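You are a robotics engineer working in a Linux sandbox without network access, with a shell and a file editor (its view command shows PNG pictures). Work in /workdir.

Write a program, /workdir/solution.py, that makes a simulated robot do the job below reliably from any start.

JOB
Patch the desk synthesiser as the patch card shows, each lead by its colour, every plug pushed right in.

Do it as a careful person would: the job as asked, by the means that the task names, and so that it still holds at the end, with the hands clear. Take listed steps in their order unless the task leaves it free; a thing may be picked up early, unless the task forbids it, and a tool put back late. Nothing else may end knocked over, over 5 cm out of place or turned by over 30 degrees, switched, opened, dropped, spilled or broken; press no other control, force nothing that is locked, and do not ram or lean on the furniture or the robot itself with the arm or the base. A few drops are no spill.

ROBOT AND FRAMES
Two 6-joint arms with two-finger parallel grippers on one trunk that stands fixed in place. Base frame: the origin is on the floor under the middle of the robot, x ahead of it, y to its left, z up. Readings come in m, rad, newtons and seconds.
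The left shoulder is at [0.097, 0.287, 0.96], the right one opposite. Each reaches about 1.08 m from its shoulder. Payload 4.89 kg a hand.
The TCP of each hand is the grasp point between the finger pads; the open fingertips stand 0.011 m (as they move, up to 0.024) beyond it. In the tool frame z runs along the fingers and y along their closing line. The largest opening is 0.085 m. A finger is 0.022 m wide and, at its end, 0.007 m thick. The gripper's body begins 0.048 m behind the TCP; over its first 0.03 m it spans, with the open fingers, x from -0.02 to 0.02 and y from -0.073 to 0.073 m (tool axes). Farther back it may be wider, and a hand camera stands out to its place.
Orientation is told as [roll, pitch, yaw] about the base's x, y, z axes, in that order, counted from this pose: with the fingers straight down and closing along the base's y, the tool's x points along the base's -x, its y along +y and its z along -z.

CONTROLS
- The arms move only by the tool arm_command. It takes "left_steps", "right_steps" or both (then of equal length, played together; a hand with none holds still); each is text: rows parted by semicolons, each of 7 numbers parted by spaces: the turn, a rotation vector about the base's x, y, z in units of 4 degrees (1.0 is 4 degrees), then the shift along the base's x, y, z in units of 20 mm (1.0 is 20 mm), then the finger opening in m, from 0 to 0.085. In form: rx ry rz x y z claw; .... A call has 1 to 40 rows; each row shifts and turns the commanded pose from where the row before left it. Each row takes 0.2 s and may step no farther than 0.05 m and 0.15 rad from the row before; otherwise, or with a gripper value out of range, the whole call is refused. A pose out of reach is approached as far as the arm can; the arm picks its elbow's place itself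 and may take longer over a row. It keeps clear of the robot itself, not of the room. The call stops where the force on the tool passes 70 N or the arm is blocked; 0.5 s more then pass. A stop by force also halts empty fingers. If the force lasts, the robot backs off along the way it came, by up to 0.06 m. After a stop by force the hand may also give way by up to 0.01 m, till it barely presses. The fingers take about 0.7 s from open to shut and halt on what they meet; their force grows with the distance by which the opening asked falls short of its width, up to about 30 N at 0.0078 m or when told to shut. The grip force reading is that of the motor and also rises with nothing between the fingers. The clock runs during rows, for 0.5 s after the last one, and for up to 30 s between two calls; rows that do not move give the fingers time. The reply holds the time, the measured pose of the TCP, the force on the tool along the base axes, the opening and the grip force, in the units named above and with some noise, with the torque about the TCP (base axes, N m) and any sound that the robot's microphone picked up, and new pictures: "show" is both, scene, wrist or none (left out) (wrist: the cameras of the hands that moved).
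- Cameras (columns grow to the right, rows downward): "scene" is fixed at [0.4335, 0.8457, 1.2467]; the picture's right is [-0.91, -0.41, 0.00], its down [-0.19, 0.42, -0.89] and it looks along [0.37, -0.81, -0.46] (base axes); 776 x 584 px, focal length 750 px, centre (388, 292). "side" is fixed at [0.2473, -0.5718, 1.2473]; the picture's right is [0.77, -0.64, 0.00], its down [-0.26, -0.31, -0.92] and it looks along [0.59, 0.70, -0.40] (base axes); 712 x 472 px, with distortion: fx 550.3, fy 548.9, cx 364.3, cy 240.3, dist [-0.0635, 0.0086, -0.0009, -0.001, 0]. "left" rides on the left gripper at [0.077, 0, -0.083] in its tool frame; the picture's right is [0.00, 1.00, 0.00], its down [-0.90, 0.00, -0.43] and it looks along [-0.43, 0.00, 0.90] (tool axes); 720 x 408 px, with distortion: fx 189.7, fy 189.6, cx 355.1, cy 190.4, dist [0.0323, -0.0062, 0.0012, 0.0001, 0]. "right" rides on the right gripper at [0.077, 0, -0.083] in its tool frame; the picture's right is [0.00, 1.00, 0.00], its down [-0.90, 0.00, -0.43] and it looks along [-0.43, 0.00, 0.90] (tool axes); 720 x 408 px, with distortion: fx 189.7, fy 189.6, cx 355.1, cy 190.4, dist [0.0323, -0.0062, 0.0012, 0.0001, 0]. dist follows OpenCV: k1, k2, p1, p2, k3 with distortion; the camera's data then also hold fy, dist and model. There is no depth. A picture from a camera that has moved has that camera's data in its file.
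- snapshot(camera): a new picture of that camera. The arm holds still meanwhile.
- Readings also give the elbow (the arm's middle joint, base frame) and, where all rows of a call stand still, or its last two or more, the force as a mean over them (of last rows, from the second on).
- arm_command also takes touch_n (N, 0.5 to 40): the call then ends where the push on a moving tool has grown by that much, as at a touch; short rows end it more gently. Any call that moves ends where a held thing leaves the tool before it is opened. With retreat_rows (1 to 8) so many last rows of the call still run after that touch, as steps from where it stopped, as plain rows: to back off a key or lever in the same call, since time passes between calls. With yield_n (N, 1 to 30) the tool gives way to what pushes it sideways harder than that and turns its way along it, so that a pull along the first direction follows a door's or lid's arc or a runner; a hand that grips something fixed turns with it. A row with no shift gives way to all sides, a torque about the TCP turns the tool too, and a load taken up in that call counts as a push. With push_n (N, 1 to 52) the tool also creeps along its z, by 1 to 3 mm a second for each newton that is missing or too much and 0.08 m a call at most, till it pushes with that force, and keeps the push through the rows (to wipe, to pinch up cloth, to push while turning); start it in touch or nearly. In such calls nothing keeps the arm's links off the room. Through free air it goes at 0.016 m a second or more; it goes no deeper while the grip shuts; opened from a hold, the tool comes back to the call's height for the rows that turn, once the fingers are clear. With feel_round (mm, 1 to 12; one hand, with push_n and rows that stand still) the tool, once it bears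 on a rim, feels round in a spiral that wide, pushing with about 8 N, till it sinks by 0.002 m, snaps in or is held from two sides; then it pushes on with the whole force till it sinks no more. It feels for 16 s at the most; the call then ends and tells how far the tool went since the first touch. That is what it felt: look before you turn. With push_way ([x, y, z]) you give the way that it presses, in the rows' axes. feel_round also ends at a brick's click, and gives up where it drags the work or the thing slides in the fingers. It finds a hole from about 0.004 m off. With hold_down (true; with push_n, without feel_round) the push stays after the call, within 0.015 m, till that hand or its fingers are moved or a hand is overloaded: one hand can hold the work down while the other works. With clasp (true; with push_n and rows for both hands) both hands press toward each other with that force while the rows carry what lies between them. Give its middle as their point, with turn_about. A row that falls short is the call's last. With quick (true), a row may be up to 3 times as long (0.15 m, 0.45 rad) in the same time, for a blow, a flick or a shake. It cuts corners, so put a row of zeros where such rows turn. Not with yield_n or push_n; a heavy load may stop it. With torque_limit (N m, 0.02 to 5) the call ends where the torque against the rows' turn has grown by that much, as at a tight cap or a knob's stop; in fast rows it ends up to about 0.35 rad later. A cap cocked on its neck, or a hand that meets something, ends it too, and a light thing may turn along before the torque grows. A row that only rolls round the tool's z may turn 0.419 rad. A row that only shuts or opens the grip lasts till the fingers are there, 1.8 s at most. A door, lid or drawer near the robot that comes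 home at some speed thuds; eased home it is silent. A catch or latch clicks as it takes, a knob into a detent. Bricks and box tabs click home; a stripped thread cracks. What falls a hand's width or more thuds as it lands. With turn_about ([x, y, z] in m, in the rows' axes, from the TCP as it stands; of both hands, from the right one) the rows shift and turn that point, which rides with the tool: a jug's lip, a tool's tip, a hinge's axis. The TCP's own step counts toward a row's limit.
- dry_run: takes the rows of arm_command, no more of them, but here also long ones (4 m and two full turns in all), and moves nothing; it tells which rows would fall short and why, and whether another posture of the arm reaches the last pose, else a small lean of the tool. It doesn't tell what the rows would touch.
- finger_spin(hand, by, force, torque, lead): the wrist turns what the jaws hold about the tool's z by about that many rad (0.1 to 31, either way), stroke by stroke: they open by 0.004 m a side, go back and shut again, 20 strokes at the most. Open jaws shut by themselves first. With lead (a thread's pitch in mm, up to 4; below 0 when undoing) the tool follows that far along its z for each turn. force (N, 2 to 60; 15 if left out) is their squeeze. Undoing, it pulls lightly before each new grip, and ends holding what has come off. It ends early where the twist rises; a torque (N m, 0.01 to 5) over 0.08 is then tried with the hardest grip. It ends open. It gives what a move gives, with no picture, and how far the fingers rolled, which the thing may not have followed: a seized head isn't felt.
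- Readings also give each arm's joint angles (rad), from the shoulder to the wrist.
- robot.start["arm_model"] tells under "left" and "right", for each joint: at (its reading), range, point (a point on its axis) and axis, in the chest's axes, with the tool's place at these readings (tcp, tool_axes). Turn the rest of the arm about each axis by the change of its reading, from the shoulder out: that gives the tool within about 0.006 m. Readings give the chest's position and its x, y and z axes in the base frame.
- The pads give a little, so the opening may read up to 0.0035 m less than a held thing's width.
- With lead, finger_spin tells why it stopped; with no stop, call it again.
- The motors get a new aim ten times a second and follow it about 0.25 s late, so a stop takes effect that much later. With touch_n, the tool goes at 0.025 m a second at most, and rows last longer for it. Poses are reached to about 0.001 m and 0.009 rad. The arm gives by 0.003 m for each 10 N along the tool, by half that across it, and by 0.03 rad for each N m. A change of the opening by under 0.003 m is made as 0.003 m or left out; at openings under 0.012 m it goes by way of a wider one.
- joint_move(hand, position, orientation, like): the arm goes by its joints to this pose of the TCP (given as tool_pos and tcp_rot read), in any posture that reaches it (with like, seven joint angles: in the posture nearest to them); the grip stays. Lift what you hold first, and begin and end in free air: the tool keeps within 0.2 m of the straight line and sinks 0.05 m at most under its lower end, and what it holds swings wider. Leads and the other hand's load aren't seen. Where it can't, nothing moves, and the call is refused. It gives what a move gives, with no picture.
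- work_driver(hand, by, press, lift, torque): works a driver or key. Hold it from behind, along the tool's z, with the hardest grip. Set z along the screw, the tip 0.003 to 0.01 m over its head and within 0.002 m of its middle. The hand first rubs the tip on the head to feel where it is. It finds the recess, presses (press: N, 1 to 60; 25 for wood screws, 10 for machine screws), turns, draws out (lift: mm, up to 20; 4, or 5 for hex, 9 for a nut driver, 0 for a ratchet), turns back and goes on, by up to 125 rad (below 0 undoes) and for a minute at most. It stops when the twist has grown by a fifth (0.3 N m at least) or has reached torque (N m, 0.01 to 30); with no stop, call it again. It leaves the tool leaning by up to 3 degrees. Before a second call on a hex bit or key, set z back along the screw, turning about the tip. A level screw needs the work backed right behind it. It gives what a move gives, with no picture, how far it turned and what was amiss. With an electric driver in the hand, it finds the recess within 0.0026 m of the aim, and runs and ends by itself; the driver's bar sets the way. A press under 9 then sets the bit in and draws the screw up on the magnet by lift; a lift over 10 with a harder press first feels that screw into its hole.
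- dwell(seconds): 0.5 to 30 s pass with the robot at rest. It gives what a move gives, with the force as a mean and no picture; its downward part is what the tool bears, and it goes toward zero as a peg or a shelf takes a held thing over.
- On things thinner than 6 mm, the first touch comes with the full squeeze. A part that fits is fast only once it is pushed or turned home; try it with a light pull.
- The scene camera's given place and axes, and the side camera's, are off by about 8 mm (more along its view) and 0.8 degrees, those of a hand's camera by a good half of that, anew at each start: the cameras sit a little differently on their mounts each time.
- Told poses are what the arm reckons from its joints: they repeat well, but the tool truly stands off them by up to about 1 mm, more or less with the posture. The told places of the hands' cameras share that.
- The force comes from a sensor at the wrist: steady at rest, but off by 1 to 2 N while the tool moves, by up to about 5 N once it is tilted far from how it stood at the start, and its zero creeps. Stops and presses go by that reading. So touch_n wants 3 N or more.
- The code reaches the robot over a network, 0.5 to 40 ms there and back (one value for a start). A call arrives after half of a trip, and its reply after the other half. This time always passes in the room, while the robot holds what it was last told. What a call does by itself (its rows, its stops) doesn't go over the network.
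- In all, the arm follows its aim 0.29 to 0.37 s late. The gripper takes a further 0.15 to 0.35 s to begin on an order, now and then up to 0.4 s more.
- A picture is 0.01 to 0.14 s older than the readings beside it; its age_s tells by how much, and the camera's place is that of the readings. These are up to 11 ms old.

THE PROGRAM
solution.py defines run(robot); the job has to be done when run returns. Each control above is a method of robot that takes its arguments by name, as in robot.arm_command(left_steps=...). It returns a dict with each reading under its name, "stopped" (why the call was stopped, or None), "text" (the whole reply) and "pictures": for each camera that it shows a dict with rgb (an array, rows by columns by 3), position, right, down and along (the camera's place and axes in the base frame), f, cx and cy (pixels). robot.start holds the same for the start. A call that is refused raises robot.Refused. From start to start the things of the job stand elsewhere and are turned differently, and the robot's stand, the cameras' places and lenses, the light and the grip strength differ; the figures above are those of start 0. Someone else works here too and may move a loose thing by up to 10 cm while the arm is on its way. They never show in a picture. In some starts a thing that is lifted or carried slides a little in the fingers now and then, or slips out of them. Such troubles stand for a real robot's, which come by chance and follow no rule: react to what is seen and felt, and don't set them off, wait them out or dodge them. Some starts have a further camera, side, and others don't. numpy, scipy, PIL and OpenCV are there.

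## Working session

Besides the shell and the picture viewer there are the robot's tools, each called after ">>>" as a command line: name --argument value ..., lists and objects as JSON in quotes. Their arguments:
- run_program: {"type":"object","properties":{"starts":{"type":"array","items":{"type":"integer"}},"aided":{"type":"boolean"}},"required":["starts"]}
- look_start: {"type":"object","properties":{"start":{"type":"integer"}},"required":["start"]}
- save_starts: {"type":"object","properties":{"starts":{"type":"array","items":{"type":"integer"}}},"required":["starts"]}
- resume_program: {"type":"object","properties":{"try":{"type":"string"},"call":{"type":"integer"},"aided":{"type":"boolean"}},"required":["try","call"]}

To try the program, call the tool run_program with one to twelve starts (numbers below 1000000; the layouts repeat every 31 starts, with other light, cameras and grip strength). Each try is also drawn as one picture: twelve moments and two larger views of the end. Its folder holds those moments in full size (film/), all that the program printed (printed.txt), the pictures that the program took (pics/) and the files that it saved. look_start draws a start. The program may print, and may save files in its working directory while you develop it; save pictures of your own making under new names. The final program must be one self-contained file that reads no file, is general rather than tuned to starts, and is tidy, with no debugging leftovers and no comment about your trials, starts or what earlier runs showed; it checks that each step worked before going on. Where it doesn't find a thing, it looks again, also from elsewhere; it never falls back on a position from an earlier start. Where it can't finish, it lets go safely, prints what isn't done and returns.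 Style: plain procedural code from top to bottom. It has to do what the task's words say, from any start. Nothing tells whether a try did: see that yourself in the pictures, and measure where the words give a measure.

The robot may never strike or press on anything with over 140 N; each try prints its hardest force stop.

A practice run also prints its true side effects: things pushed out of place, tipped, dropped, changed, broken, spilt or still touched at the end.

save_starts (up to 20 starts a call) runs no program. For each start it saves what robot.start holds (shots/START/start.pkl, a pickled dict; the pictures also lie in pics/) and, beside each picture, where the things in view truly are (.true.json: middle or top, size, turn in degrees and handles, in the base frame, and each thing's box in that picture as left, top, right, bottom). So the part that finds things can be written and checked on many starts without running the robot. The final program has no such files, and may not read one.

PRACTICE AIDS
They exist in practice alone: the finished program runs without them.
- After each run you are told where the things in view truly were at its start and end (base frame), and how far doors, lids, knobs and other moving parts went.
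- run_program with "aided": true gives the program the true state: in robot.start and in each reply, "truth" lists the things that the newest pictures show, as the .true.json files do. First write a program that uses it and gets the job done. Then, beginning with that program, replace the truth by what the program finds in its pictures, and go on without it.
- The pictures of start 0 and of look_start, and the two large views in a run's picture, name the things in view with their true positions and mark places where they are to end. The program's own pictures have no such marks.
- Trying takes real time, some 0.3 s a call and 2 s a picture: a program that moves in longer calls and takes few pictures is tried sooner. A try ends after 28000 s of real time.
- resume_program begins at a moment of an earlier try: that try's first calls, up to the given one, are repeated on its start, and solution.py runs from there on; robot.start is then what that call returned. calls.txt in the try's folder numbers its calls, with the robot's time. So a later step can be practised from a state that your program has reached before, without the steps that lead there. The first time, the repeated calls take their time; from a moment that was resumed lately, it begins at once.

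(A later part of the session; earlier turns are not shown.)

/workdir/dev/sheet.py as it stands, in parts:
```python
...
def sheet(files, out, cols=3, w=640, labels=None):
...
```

View /workdir/view/a.png

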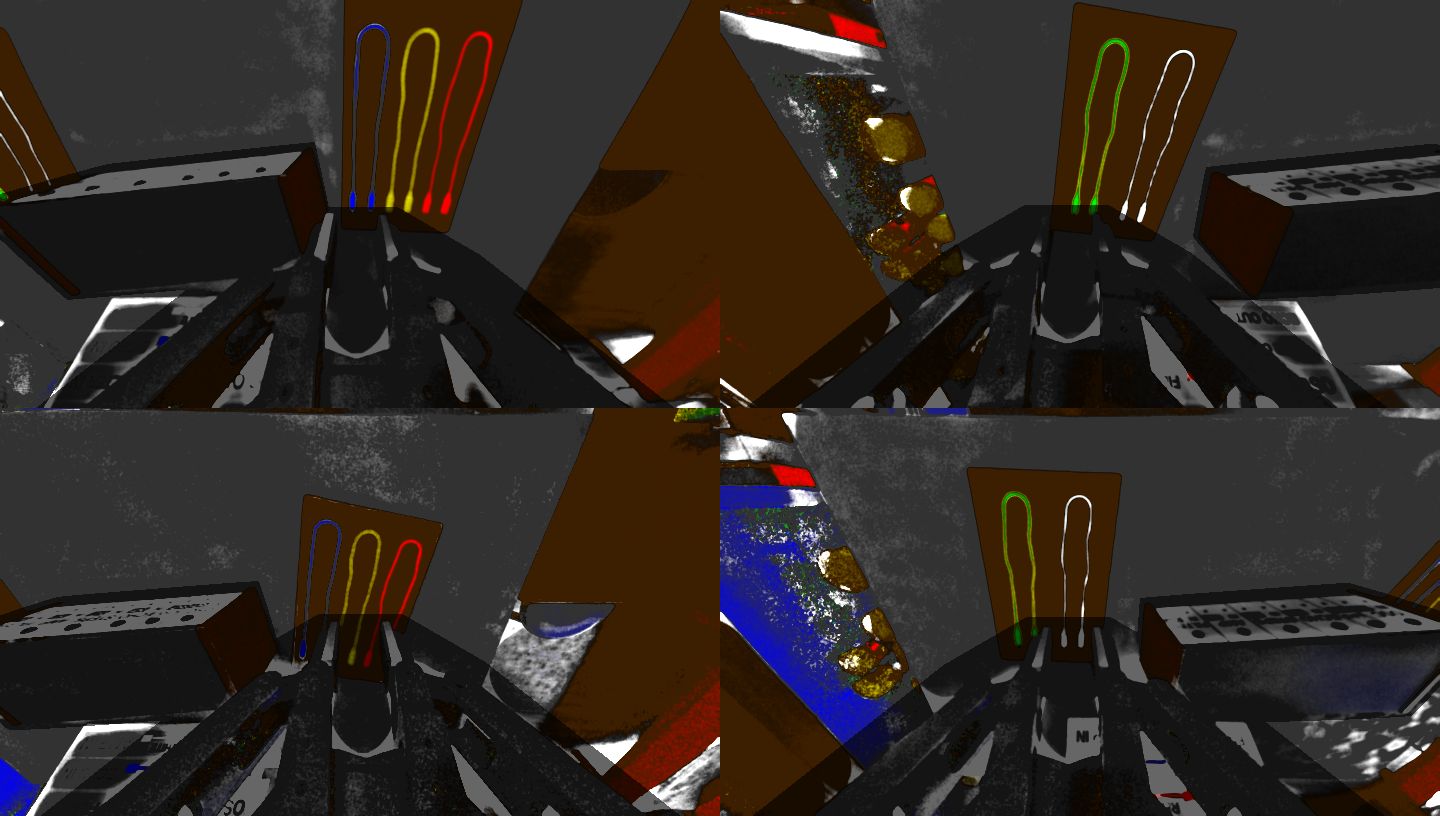

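```bash
cd /workdir; ls; ls dev runs; cat dev/p1_base.py
```

```text
dev
pics
runs
shots
solution.py
start0
view
dev:
ba.py
cam.py
layouts.pkl
p1_base.py
p2_plugs.py
probe_lib.py
sheet.py
stats.py
survey_run.py
t1.py

runs:
003_start0
004_start0
005_start0
006_start0
007_start0
008_start0
008_start24
"""Patch the desk synthesiser as its patch card shows."""
import cv2
import numpy as np
from PIL import Image, ImageDraw, ImageFont
from scipy import ndimage
from scipy.optimize import least_squares, linear_sum_assignment
from scipy.spatial.transform import Rotation

UP = np.array([0.0, 0.0, 1.0])
TOOL_DOWN = np.diag([-1.0, 1.0, -1.0])
HANDS = ('left', 'right')
SIDE = {'left': 1.0, 'right': -1.0}

# The synthesiser, measured from its middle jack: to the right, into the case, upward.
JACKS = ['OSC IN', 'OSC OUT', 'LFO OUT', 'ECHO IN', 'ECHO OUT', 'STEPS IN', 'STEPS OUT',
         'AMP IN', 'AMP OUT', 'FILTER IN', 'FILTER OUT']
JACK_POINTS = np.array([[(i - 5) * 0.027, 0.0, 0.0] for i in range(len(JACKS))])
KNOB_POINTS = np.array([[(i - 5) * 0.027, -0.0005, 0.053] for i in (0.5, 2, 3.5, 5.5, 7.5, 9.5)])
PANEL_DOTS = np.vstack([JACK_POINTS, KNOB_POINTS])
JACK_HEIGHT = 0.040
CASE_LOW = np.array([-0.160, -0.003, -JACK_HEIGHT])
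CASE_HIGH = np.array([0.160, 0.131, 0.079])
TABLE_GUESS = 0.74

# A plug is x, y, z of its barrel's middle, its yaw and its pitch. Lengths run from there toward the pin.
COLOURS = ('red', 'yellow', 'green', 'blue', 'white')
RADIUS = 0.0055
SHOULDER = 0.013
PIN = 0.014
TIP = SHOULDER + PIN
BOOT_END = -0.023
PLUG_PARTS = [((SHOULDER, RADIUS), (-SHOULDER, RADIUS)), ((-SHOULDER, 0.004), (BOOT_END, 0.0027))]
TRAY_FLOOR = 0.005
TRAY_RIM = 0.011


# ---------------------------------------------------------------- geometry

def turn(axis, angle):
    return Rotation.from_euler(axis, angle).as_matrix()


def heading(yaw):
    return np.array([np.cos(yaw), np.sin(yaw), 0.0])


def wrap(angle):
    return (angle + np.pi) % (2 * np.pi) - np.pi


def aim(yaw, lean, roll=0.0):
    """Tool axes with the fingers pointing down, leaning ahead along the heading."""
    return turn('z', yaw) @ turn('x', roll) @ turn('y', -lean) @ TOOL_DOWN


def panel_axes(panel):
    """Columns: right, into the case, up. A panel is x, y, z of its middle jack and its yaw."""
    return turn('z', panel[3] - np.pi / 2)


def on_panel(panel, points):
    return panel[:3] + np.asarray(points) @ panel_axes(panel).T


def from_panel(panel, points):
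    return (np.asarray(points) - panel[:3]) @ panel_axes(panel)


# ---------------------------------------------------------------- cameras

def mounted(picture, mount):
    """The picture with its told pose corrected by the camera's mounting error."""
    u, _, vt = np.linalg.svd(np.array([picture['right'], picture['down'], picture['along']], float).T)
    axes = u @ vt
    return dict(picture, eye=np.asarray(picture['position']) + axes @ mount[:3],
                axes=axes @ Rotation.from_rotvec(mount[3:]).as_matrix())


def project(view, points):
    """Pixels of base-frame points; what lies outside the lens's field goes far off the picture."""
    local = (np.asarray(points) - view['eye']) @ view['axes']
    depth = np.maximum(local[..., 2], 1e-6)
    x, y = local[..., 0] / depth, local[..., 1] / depth
    k1, k2, p1, p2, k3 = view.get('dist', np.zeros(5))
    r2 = np.minimum(x * x + y * y, 5.5)
    gain = 1 + r2 * (k1 + r2 * (k2 + r2 * k3))
    xd = x * gain + 2 * p1 * x * y + p2 * (r2 + 2 * x * x)
    yd = y * gain + p1 * (r2 + 2 * y * y) + 2 * p2 * x * y
    pixels = np.stack([view['f'] * xd + view['cx'], view.get('fy', view['f']) * yd + view['cy']], -1)
    return np.where((r2 < 5.5)[..., None], pixels, -1000.0)


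def sample(image, pixels, outside=np.nan):
    """Values of a float image at pixels of any shape."""
    flat = np.asarray(pixels, np.float32).reshape(-1, 2)
    count = len(flat)
    flat = np.resize(flat, (-(-count // 1024), 1024, 2))
    values = cv2.remap(image, flat, None, cv2.INTER_LINEAR, borderMode=cv2.BORDER_CONSTANT,
                       borderValue=(outside,) * 4)
    return values.reshape((-1,) + image.shape[2:])[:count].reshape(pixels.shape[:-1] + image.shape[2:])


def grey(view):
    return view['rgb'].astype(np.float32).mean(axis=2)


# ---------------------------------------------------------------- the panel

def panel_pattern():
    """Spots of the front that are dark (-1) or bright (+1)."""
    across = JACK_POINTS[:, 0]
    dark = [(x, 0.053) for x in KNOB_POINTS[:, 0]] * 3 + [(x, -0.029) for x in across]
    dark += [(x, 0.017) for x, name in zip(across, JACKS) if name.endswith('OUT')]
    dark += [(side * 0.155, z) for side in (-1, 1) for z in (-0.01, 0.02, 0.05)]
    dark += [(x, 0.073) for x in across[::2]]
    bright = [(x, -0.012) for x in across] + [(x, 0.003) for x in across[:-1] + 0.008]
    bright += [(x + side * 0.014, 0.053) for x in np.delete(KNOB_POINTS[:, 0], 1) for side in (-1, 1)] * 2
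    points = np.array([(x, 0.0, z) for x, z in dark + bright])
    return points, np.r_[-np.ones(len(dark)), np.ones(len(bright))]


def search_panel(views, centre, spans, steps):
    """The best (panel, likeness) on a grid of x, y and yaw round the centre."""
    points, signs = panel_pattern()
    signs = (signs - signs.mean()) / np.linalg.norm(signs - signs.mean())
    offsets = [np.arange(-span, span + step / 2, step) for span, step in zip(spans, steps)]
    places = centre[:3] + np.stack(np.meshgrid(offsets[0], offsets[1], [0.0]), -1).reshape(-1, 3)
    images = [np.log(cv2.GaussianBlur(grey(view), (0, 0), 0.8) + 10) for view in views]
    best = (centre, -1.0)
    for yaw in centre[3] + offsets[2]:
        spots = places[:, None] + points @ turn('z', yaw - np.pi / 2).T
        likeness = 0.0
        for view, image in zip(views, images):
            values = sample(image, project(view, spots), float(image.mean()))
            values -= values.mean(axis=1, keepdims=True)
            likeness = likeness + values @ signs / (np.linalg.norm(values, axis=1) + 1.0) / len(views)
        if likeness.max() > best[1]:
            best = (np.r_[places[likeness.argmax()], yaw], likeness.max())
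    return best


def panel_dots(view, panel, reach):
    """(index, pixel) of the jacks and knobs seen as clean dark dots within reach of where they should be."""
    image = grey(view)
    found = []
    for index, dot in enumerate(PANEL_DOTS):
        radius = 0.0055 if index < len(JACKS) else 0.0105
        x, z = np.meshgrid(*[np.linspace(-radius, radius, 31)] * 2)
        patch = np.stack([x, 0 * x, z], -1)
        spread = np.hypot(x, z) / radius
        centre = dot.copy()
        for _ in range(5):
            values = sample(image, project(view, on_panel(panel, centre + patch)), 0.0)
            ring = values[(spread > 0.85) & (spread <= 1.0)]
            ground = max(np.median(ring), 1.0)
            weight = np.clip(0.85 - values / ground, 0, None) * (spread < 0.9) + 1e-9
            centre += (patch * weight[..., None]).sum(axis=(0, 1)) / weight.sum()
        clean = ring.std() < 0.09 * ground and ground > 40 and weight.max() > 0.1
        if clean and np.linalg.norm(centre - dot) < reach:
            found.append((index, project(view, on_panel(panel, centre))))
    return found


def calibrate(pictures, panel):
    """Fit the panel and both cameras' mounts to pictures, given as (hand, picture), from many sides."""
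    def mount(state, hand):
        return state[4:].reshape(2, 6)[HANDS.index(hand)]

    def misfit(state, dots):
        rows = [(project(mounted(picture, mount(state, hand)), on_panel(state[:4], PANEL_DOTS[[i for i, _ in seen]]))
                 - [pixel for _, pixel in seen]).ravel() for (hand, picture), seen in zip(pictures, dots) if seen]
        return np.concatenate(rows + [state[4:] * np.tile([40, 40, 40, 20, 20, 20], 2)])

    state = np.r_[panel, np.zeros(12)]
    for first in (True, False):
        dots = []
        for hand, picture in pictures:
            view = mounted(picture, mount(state, hand))
            dots.append(panel_dots(view, settle_panel(view, state[:4]) if first else state[:4], 0.004))
        fit = least_squares(misfit, state, args=(dots,), x_scale=1e-3, loss='soft_l1', f_scale=0.3)
        state = fit.x
    counts = {hand: sum(len(seen) for (h, _), seen in zip(pictures, dots) if h == hand) for hand in HANDS}
    good = min(counts.values()) >= 25 and np.median(np.abs(fit.fun)) < 0.3
    return state[:4], {hand: mount(state, hand) for hand in HANDS}, good


def settle_panel(view, panel):
    """The panel shifted by up to a centimetre to where this one view shows it."""
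    tries = [search_panel([view], panel + [0, 0, dz, 0], (0.010, 0.010, 0.03), (0.002, 0.002, 0.015))
             for dz in (-0.004, 0.0, 0.004)]
    return max(tries, key=lambda found: found[1])[0]
```

```bash
cd /workdir; cat dev/p2_plugs.py; cat dev/survey_run.py; cat dev/t1.py; cat dev/sheet.py
```

```text
# ---------------------------------------------------------------- plugs and cables

def ramp(values, low, high):
    return np.clip((values - low) / (high - low), 0, 1)


def table_colour(view, panel):
    """The camera's colour cast, taken from the grey table before the panel."""
    spots = np.stack(np.meshgrid(np.linspace(-0.1, 0.1, 15), np.linspace(-0.17, -0.05, 10), [-JACK_HEIGHT]), -1)
    colour = np.nanmedian(sample(view['rgb'].astype(np.float32), project(view, on_panel(panel, spots[:, :, 0]))),
                          axis=(0, 1))
    return (colour / colour.mean()).astype(np.float32)


def colour_maps(view):
    """How much each pixel looks like each lead, like wood and like the table, from 0 to 1."""
    rgb = cv2.GaussianBlur(view['rgb'].astype(np.float32), (0, 0), 0.6) / view['cast']
    r, g, b = np.moveaxis((rgb + 3) / (rgb.sum(axis=2, keepdims=True) + 9), 2, 0)
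    around = cv2.medianBlur(np.clip(rgb[..., 1], 1, 255).astype(np.uint8), 51).astype(np.float32)
    maps = {'red': ramp(g, 0.32, 0.24) * ramp(r - b, 0.12, 0.22),
            'yellow': ramp(g, 0.345, 0.395) * ramp(r - g, -0.02, 0.02) * ramp(r - b, 0.08, 0.18),
            'green': ramp(g, 0.35, 0.45) * ramp(g - r, -0.04, 0.02),
            'blue': ramp(b - r, 0.05, 0.22),
            'white': ramp(rgb[..., 2] / around, 1.03, 1.38) * ramp(b - r, 0.10, 0.05)}
    maps['lead'] = np.max([maps[colour] for colour in COLOURS], axis=0)
    maps['wood'] = ramp(r - b, 0.07, 0.13) * (1 - maps['lead'])
    maps['table'] = ramp(r - b, 0.10, 0.05) * (1 - maps['lead'])
    return maps


def box_points(low, high, spacing):
    """Points spread over the faces of a box."""
    grid = np.stack(np.meshgrid(*[np.linspace(a, b, int(np.ceil((b - a) / spacing)) + 1)
                                  for a, b in zip(low, high)]), -1).reshape(-1, 3)
    return grid[(np.isclose(grid, low) | np.isclose(grid, high)).any(axis=1)]


def open_pixels(view, panel, taken):
    """1 where the picture shows neither the own gripper, nor the case, nor the plugs in the taken jacks."""
    height, width = view['rgb'].shape[:2]
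    mask = np.ones((height, width), np.uint8)
    middle = project(view, view['pinch'])
    wedge = middle + np.array([[-42, -20], [42, -20], [125, 28], [330, 190], [-330, 190], [-125, 28]])
    cv2.fillConvexPoly(mask, wedge.astype(np.int32), 0)
    boxes = [(CASE_LOW - 0.003, CASE_HIGH + 0.003)]
    boxes += [(JACK_POINTS[jack] - [0.009, 0.040, 0.009], JACK_POINTS[jack] + [0.009, 0, 0.009]) for jack in taken]
    for low, high in boxes:
        pixels = project(view, on_panel(panel, box_points(low, high, 0.008)))
        pixels = pixels[pixels[:, 0] > -999]
        if len(pixels) > 2:
            cv2.fillConvexPoly(mask, cv2.convexHull(pixels.astype(np.int32)), 0)
    return mask.astype(np.float32)


def seen_at(view, name, points):
    """One of the view's maps at base-frame points; 0 where they are hidden."""
    pixels = project(view, points)
    return sample(view['maps'][name], pixels, 0.0) * sample(view['open'], pixels, 0.0)


def plug_axes(plug):
    """Columns: toward the pin, to its left, up."""
    return turn('z', plug[3]) @ turn('y', -plug[4])


def level_grid(centre, yaw, ahead, across):
    """Points of a level plane, by rows along the heading and columns to its left."""
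    return centre + ahead[:, None, None] * heading(yaw) + across[None, :, None] * heading(yaw + np.pi / 2)


def plug_stencil(yaw, cell):
    """A filter that answers to a barrel with a boot behind it and nothing before or beside it."""
    span = np.arange(-16, 17) * cell
    ahead = span[:, None] * np.cos(yaw) + span[None] * np.sin(yaw)
    aside = np.abs(span[None] * np.cos(yaw) - span[:, None] * np.sin(yaw))
    zones = [(1.0, (np.abs(ahead) < 0.012) & (aside < 0.0042)),
             (0.4, (ahead < -0.014) & (ahead > -0.023) & (aside < 0.0022)),
             (-0.8, (ahead > 0.017) & (ahead < 0.023) & (aside < 0.0045)),
             (-0.6, (np.abs(ahead) < 0.012) & (aside > 0.0085) & (aside < 0.0115))]
    return sum(weight * zone / zone.sum() for weight, zone in zones).astype(np.float32) / 1.4


def spot_plugs(view, colour, centre, span):
    """Rough poses of this colour's plugs that lie within span of the centre, the likeliest first."""
    cell = 0.0015
    steps = np.arange(-span, span, cell)
    grid = level_grid(centre, 0.0, steps, steps)
    sight = grid - view['eye']
    plan = seen_at(view, colour, grid) * (-sight[..., 2] > 0.45 * np.linalg.norm(sight, axis=-1))
    yaws = np.arange(-np.pi, np.pi, np.pi / 18)
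    answers = np.array([cv2.filter2D(plan.astype(np.float32), -1, plug_stencil(yaw, cell)) for yaw in yaws])
    best = answers.max(axis=0)
    peaks = np.argwhere((best == ndimage.maximum_filter(best, 7)) & (best > 0.4))
    plugs = []
    for row, column in sorted(peaks, key=lambda peak: -best[tuple(peak)])[:6]:
        if all(np.linalg.norm(grid[row, column] - other[:3]) > 0.010 for other in plugs):
            plugs.append(np.r_[grid[row, column], yaws[answers[:, row, column].argmax()], 0.0])
    return plugs


def outline_distance(view, plug, pixels):
    """Distance in pixels from the outline that the plug would have, below zero inside it."""
    angles = np.linspace(0, 2 * np.pi, 16, endpoint=False)
    distances = []
    for part in PLUG_PARTS:
        rings = np.vstack([np.stack([0 * angles + along, radius * np.cos(angles), radius * np.sin(angles)], -1)
                           for along, radius in part])
        points = project(view, plug[:3] + rings @ plug_axes(plug).T)
        hull = points[cv2.convexHull(points.astype(np.float32), returnPoints=False)[:, 0]]
        edges = np.roll(hull, -1, axis=0) - hull
        normals = edges[:, ::-1] * [1, -1] / (np.linalg.norm(edges, axis=1, keepdims=True) + 1e-9)
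        distances.append((pixels @ normals.T - (hull * normals).sum(axis=1)).max(axis=1))
    return np.min(distances, axis=0)


def plug_pixels(view, colour, plug):
    """The pixels on and round a plug that tell where it is, and their colour values."""
    middle = project(view, plug[:3])
    scale = view['f'] / np.linalg.norm(plug[:3] - view['eye'])
    steps = np.arange(-int(0.045 * scale), int(0.045 * scale) + 1)
    pixels = np.round(middle) + np.stack(np.meshgrid(steps, steps), -1).reshape(-1, 2)
    tail = project(view, plug[:3] + (BOOT_END + 0.002) * plug_axes(plug)[:, 0])
    values = sample(view['maps'][colour], pixels, 0.0)
    keep = (outline_distance(view, plug, pixels) < 2.5 + 0.002 * scale) & ((pixels - tail) @ (middle - tail) > 0)
    keep &= (sample(view['open'], pixels, 0.0) > 0.99) & (sample(view['maps']['lead'], pixels, 0.0) < values + 0.3)
    return pixels[keep], values[keep]


def fit_plug(views, colour, plug, slack):
    """The plug's pose that best explains the views, and how well it does, from 0 to 1.

    The height and pitch keep to the given ones as far as the views do not tell more than slack (m, rad) allows.
    """
    def covers(pose, view, pixels):
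        return 1 / (1 + np.exp(np.clip(outline_distance(view, pose, pixels) / 0.55, -30, 30)))

    def misfit(pose, seen):
        rows = [(pose[[2, 4]] - plug[[2, 4]]) / slack * 0.5]
        for view, pixels, values in seen:
            cover = covers(pose, view, pixels)
            rows.append(values - cover * np.clip(values @ cover / (cover @ cover + 1e-9), 0.6, 1.1))
        return np.concatenate(rows)

    pose = np.array(plug, float)
    for _ in range(2):
        seen = [(view, *plug_pixels(view, colour, pose)) for view in views]
        seen = [entry for entry in seen if len(entry[1]) > 60]
        if not seen:
            return pose, 0.0
        units = np.array([0.001, 0.001, 0.001, 0.05, 0.05])
        start = pose
        pose = start + units * least_squares(lambda change: misfit(start + units * (change - 1), seen), np.ones(5),
                                             diff_step=0.02, loss='soft_l1', f_scale=0.3, max_nfev=15).x - units
    view, pixels, values = seen[-1]
    return pose, float(np.nan_to_num(np.corrcoef(covers(pose, view, pixels), values + 1e-6 * pixels[:, 0])[0, 1]))

import pickle
S = {}
def pose(h): return np.array(S['r'][h + '_tool_pos']), Rotation.from_euler('xyz', S['r'][h + '_tcp_rot']).as_matrix() @ TOOL_DOWN
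def go(robot, targets, hold=2):
    D = {}
    n = 1
    for h, (p, R, claw) in targets.items():
        p0, R0 = pose(h)
        D[h] = (np.array(p) - p0, Rotation.from_matrix(R @ R0.T).as_rotvec(), claw)
        n = int(max(n, np.ceil(np.linalg.norm(D[h][0]) / 0.04), np.ceil(np.linalg.norm(D[h][1]) / 0.12)))
    k = {h + '_steps': ';'.join([' '.join('%.5f' % v for v in [*(np.degrees(w) / 4 / n), *(d / 0.02 / n), claw])] * n + ['0 0 0 0 0 0 %.4f' % claw] * hold) for h, (d, w, claw) in D.items()}
    S['r'] = robot.arm_command(**k)
    for h, (p, R, claw) in targets.items():
        e = np.linalg.norm(pose(h)[0] - p)
        if e > 0.003 or S['r']['stopped']: print('short', h, np.round(p, 3), round(e, 3), S['r']['stopped'])
LOG = []
def snap(robot, h, tag):
    r = robot.snapshot(camera=h)
    LOG.append(dict(tag=tag, hand=h, pic=r['pictures'][h], truth=r.get('truth'), read={k: v for k, v in S['r'].items() if k not in ('pictures', 'truth')}))
    return r['pictures'][h]
def run(robot):
    S['r'] = robot.start
    park = {h: ((0.60, SIDE[h] * 0.30, 1.02), aim(-SIDE[h] * 0.3, 0.45), 0.085) for h in HANDS}
    go(robot, park)
    views = [mounted(snap(robot, h, 'park'), np.zeros(6)) for h in HANDS]
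    panel, like = search_panel(views, np.array([0.84, 0.03, 0.781, 0]), (0.16, 0.18, 0.7), (0.008, 0.006, 0.05))
    print('coarse', panel.round(3), round(like, 2))
    pics = []
    for h in HANDS:
        s = SIDE[h]
        for q, yaw, lean, roll in [((-0.14, -0.13, 0.14), -0.5, 0.65, 0), ((-0.03, -0.12, 0.12), 0.3, 0.65, 0), ((-0.06, -0.06, 0.07), 0, 0.2, 0), ((-0.06, -0.13, 0.10), -0.1, 0.9, 0)]:
            go(robot, {h: (on_panel(panel, np.array(q) * [s, 1, 1]), aim(panel[3] + s * yaw, lean), 0.085)})
            pics.append((h, snap(robot, h, 'cal')))
        go(robot, {h: ((0.76, s * 0.15, 0.98), aim(-s * 0.25, 1.0), 0.085)})
        snap(robot, h, 'card')
        go(robot, {h: ((0.80, s * 0.30, 0.95), aim(0, 0.0), 0.024)})
        snap(robot, h, 'tray')
        go(robot, {h: park[h]})
    panel, mounts, good = calibrate(pics, panel)
    print('fine', panel.round(4), good, {h: (m * 1000).round(1) for h, m in mounts.items()})
    print([t for l in LOG for t in l['truth'] or [] if 'synth' in t['name']][:1])
    pickle.dump(dict(log=LOG, panel=panel, mounts=mounts), open('survey.pkl', 'wb'))
exec(open('p1_base.py').read()+open('p2_plugs.py').read())
import pickle,time
from sheet import sheet
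def prep(pic,m,cast,panel):
    v=mounted(pic,m); v['cast']=cast
    R0=mounted(pic,np.zeros(6))['axes']; C=np.array([[0,1,0],[-0.9027,0,-0.4302],[-0.4302,0,0.9027]]).T
    Rt=R0@C.T; v['pinch']=pic['position']+Rt@(np.array([0,0,0.021])-[0.077,0,-0.083])
    v['maps']=colour_maps(v); v['open']=open_pixels(v,panel,[]); return v
ims=[]
for st in (0,24):
    S=pickle.load(open(f'../runs/008_start{st}/survey.pkl','rb'))
    for h in HANDS:
        m=S['mounts'][h]; L=[l for l in S['log'] if l['hand']==h]
        cast=table_colour(mounted(L[0]['pic'],m),S['panel'])
        l=[l for l in L if l['tag']=='tray'][0]
        t=time.time(); v=prep(l['pic'],m,cast,S['panel']); print(cast,time.time()-t)
        M=v['maps']; o=np.stack([M['blue']+M['white'],M['green']+M['yellow']+M['white'],M['red']+M['yellow']+M['white']],-1)*255+M['wood'][...,None]*[0,30,60]+M['table'][...,None]*50
        ims.append(np.clip(o*(0.4+0.6*v['open'][...,None]),0,255).astype(np.uint8))
        for c in COLOURS:
            t=time.time(); P=spot_plugs(v,c,np.r_[v['eye'][:2]+[0.08,0],0.7505],0.3); t1=time.time()-t
            for p in P:
                t=time.time(); q,g=fit_plug([v],c,p,np.array([1e-4,1e-3]))
                print(st,h,c,(q[:3]+0.002*plug_axes(q)[:,0]).round(4),np.degrees(q[3:]).round(1),round(g,2),round(t1,2),round(time.time()-t,2))
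    if st==0:
        m=S['mounts']['left']; cast=table_colour(mounted(S['log'][0]['pic'],m),S['panel'])
        V=[prep([l for l in S['log'] if l['tag']=='tray'][0]['pic'],m,cast,S['panel'])]+[prep(pickle.load(open(f'../runs/003_start0/p{k}.pkl','rb'))['pictures']['left'],m,cast,S['panel']) for k in (1,2)]
        for c,y in (('blue',0.295),('blue',0.325),('yellow',0.356),('yellow',0.388),('red',0.418),('red',0.45)):
            q,g=fit_plug(V,c,np.array([0.885,y,0.7505,0,0]),np.array([0.01,0.3])); print('  multi',c,(q[:3]+0.002*plug_axes(q)[:,0]).round(4),np.degrees(q[3:]).round(1),round(g,2))
sheet(ims,'../view/a.png',cols=2,w=720)
import sys, cv2, numpy as np
def sheet(files, out, cols=3, w=640, labels=None):
    ims=[]
    for i,f in enumerate(files):
        im=cv2.imread(f) if isinstance(f,str) else f
        if im is None: im=np.zeros((100,100,3),np.uint8)
        im=cv2.resize(im,(w,int(im.shape[0]*w/im.shape[1])),interpolation=cv2.INTER_AREA if w<im.shape[1] else cv2.INTER_CUBIC)
        if labels: cv2.putText(im,str(labels[i]),(5,22),0,0.7,(0,255,0),2)
        ims.append(im)
    h=max(i.shape[0] for i in ims)
    rows=(len(ims)+cols-1)//cols
    S=np.zeros((rows*h,cols*w,3),np.uint8)
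    for k,im in enumerate(ims):
        S[(k//cols)*h:(k//cols)*h+im.shape[0],(k%cols)*w:(k%cols+1)*w]=im
    cv2.imwrite(out,S)
```

```bash
cd /workdir/dev; python3 - <<'E'
import pickle,cv2,numpy as np
from sheet import sheet
ims=[];lab=[]
for st in (0,24):
    S=pickle.load(open(f'../runs/008_start{st}/survey.pkl','rb'))
    for l in S['log']:
        if l['tag'] in('park','tray','card'):
            ims.append(l['pic']['rgb'][::-1,::-1,::-1].copy()); lab.append(f"{st} {l['hand']} {l['tag']}")
sheet(ims,'../view/a.png',cols=3,w=640,labels=lab)
E
cat probe_lib.py; cat stats.py | head -50
```

```text
import pickle, time
import numpy as np
from scipy.spatial.transform import Rotation as Rot

DOWN = np.diag([-1.0, 1.0, -1.0])
S = {}

def tool_R(rpy): return Rot.from_euler('xyz', rpy).as_matrix() @ DOWN
def aim(yaw, lean): return Rot.from_euler('z', yaw).as_matrix() @ Rot.from_euler('y', -lean).as_matrix() @ DOWN
def pose(h): return np.array(S['r'][h + '_tool_pos']), tool_R(S['r'][h + '_tcp_rot'])
def rows(h, p, R, claw, step=0.04, turn=0.12, hold=0):
    p0, R0 = pose(h)
    d = np.array(p) - p0
    w = Rot.from_matrix(R @ R0.T).as_rotvec()
    n = int(max(1, np.ceil(np.linalg.norm(d) / step), np.ceil(np.linalg.norm(w) / turn)))
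    row = ' '.join('%.5f' % v for v in [*(np.degrees(w) / 4 / n), *(d / 0.02 / n), claw])
    return ';'.join([row] * n + ['0 0 0 0 0 0 %.4f' % claw] * hold)
def go(robot, h, p, R, claw, step=0.04, hold=0, **k):
    t = time.time()
    r = robot.arm_command(**{h + '_steps': rows(h, p, R, claw, step, hold=hold)}, **k)
    S['r'] = r
    p1, R1 = pose(h)
    print(h, 't', r['t'], 'real %.1f' % (time.time() - t), 'err', np.round((p1 - p) * 1000, 1), np.round(np.degrees(Rot.from_matrix(R1 @ R.T).as_rotvec()), 2), 'F', r[h + '_force'], 'w', r[h + '_grip_width'], r[h + '_grip_force'], r['stopped'], r[h + '_joint angles'])
    return r
def snap(robot, cam, name):
    r = robot.snapshot(camera=cam)
    pickle.dump(r, open(name + '.pkl', 'wb'))
    return r
from p1_base import *
import pickle,json,glob
out={}
for s in range(31):
    d=pickle.load(open(f'../shots/{s}/start.pkl','rb'))
    views=[mounted(d['pictures'][c],np.zeros(6)) for c in ('left','right','scene','side')]
    p,l=search_panel(views, np.array([0.84, 0.03, 0.780, 0]), (0.12, 0.15, 0.6), (0.008, 0.006, 0.05))
    p,l=search_panel(views, p, (0.008, 0.008, 0.05), (0.002, 0.002, 0.01))
    T={}
    for f in glob.glob(f'/workdir/shots/{s}/pics/*.true.json'):
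        for t in json.load(open(f))['things']:
            if 'plug' in t['name']: T[(t['name'].split()[0],tuple(t['centre']))]=t
    out[s]=(p,T)
    q={}
    for (c,x),t in T.items(): q.setdefault(c,[]).append((from_panel(p,np.array(x)),x,t['yaw']))
    f=lambda c: sorted([(round(abs(a[0])-0.16,3),round(a[1],3)) for a,_,_ in q[c]])[0]
    print(s,p[:2].round(3),round(np.degrees(p[3])),round(l,2),'blue',*f('blue'),q['blue'][0][2]+90,'white',*f('white'),q['white'][0][2]+90,'red',max(x for _,x,_ in q['red']),'green',max(x for _,x,_ in q['green']))
pickle.dump(out,open('layouts.pkl','wb'))
```

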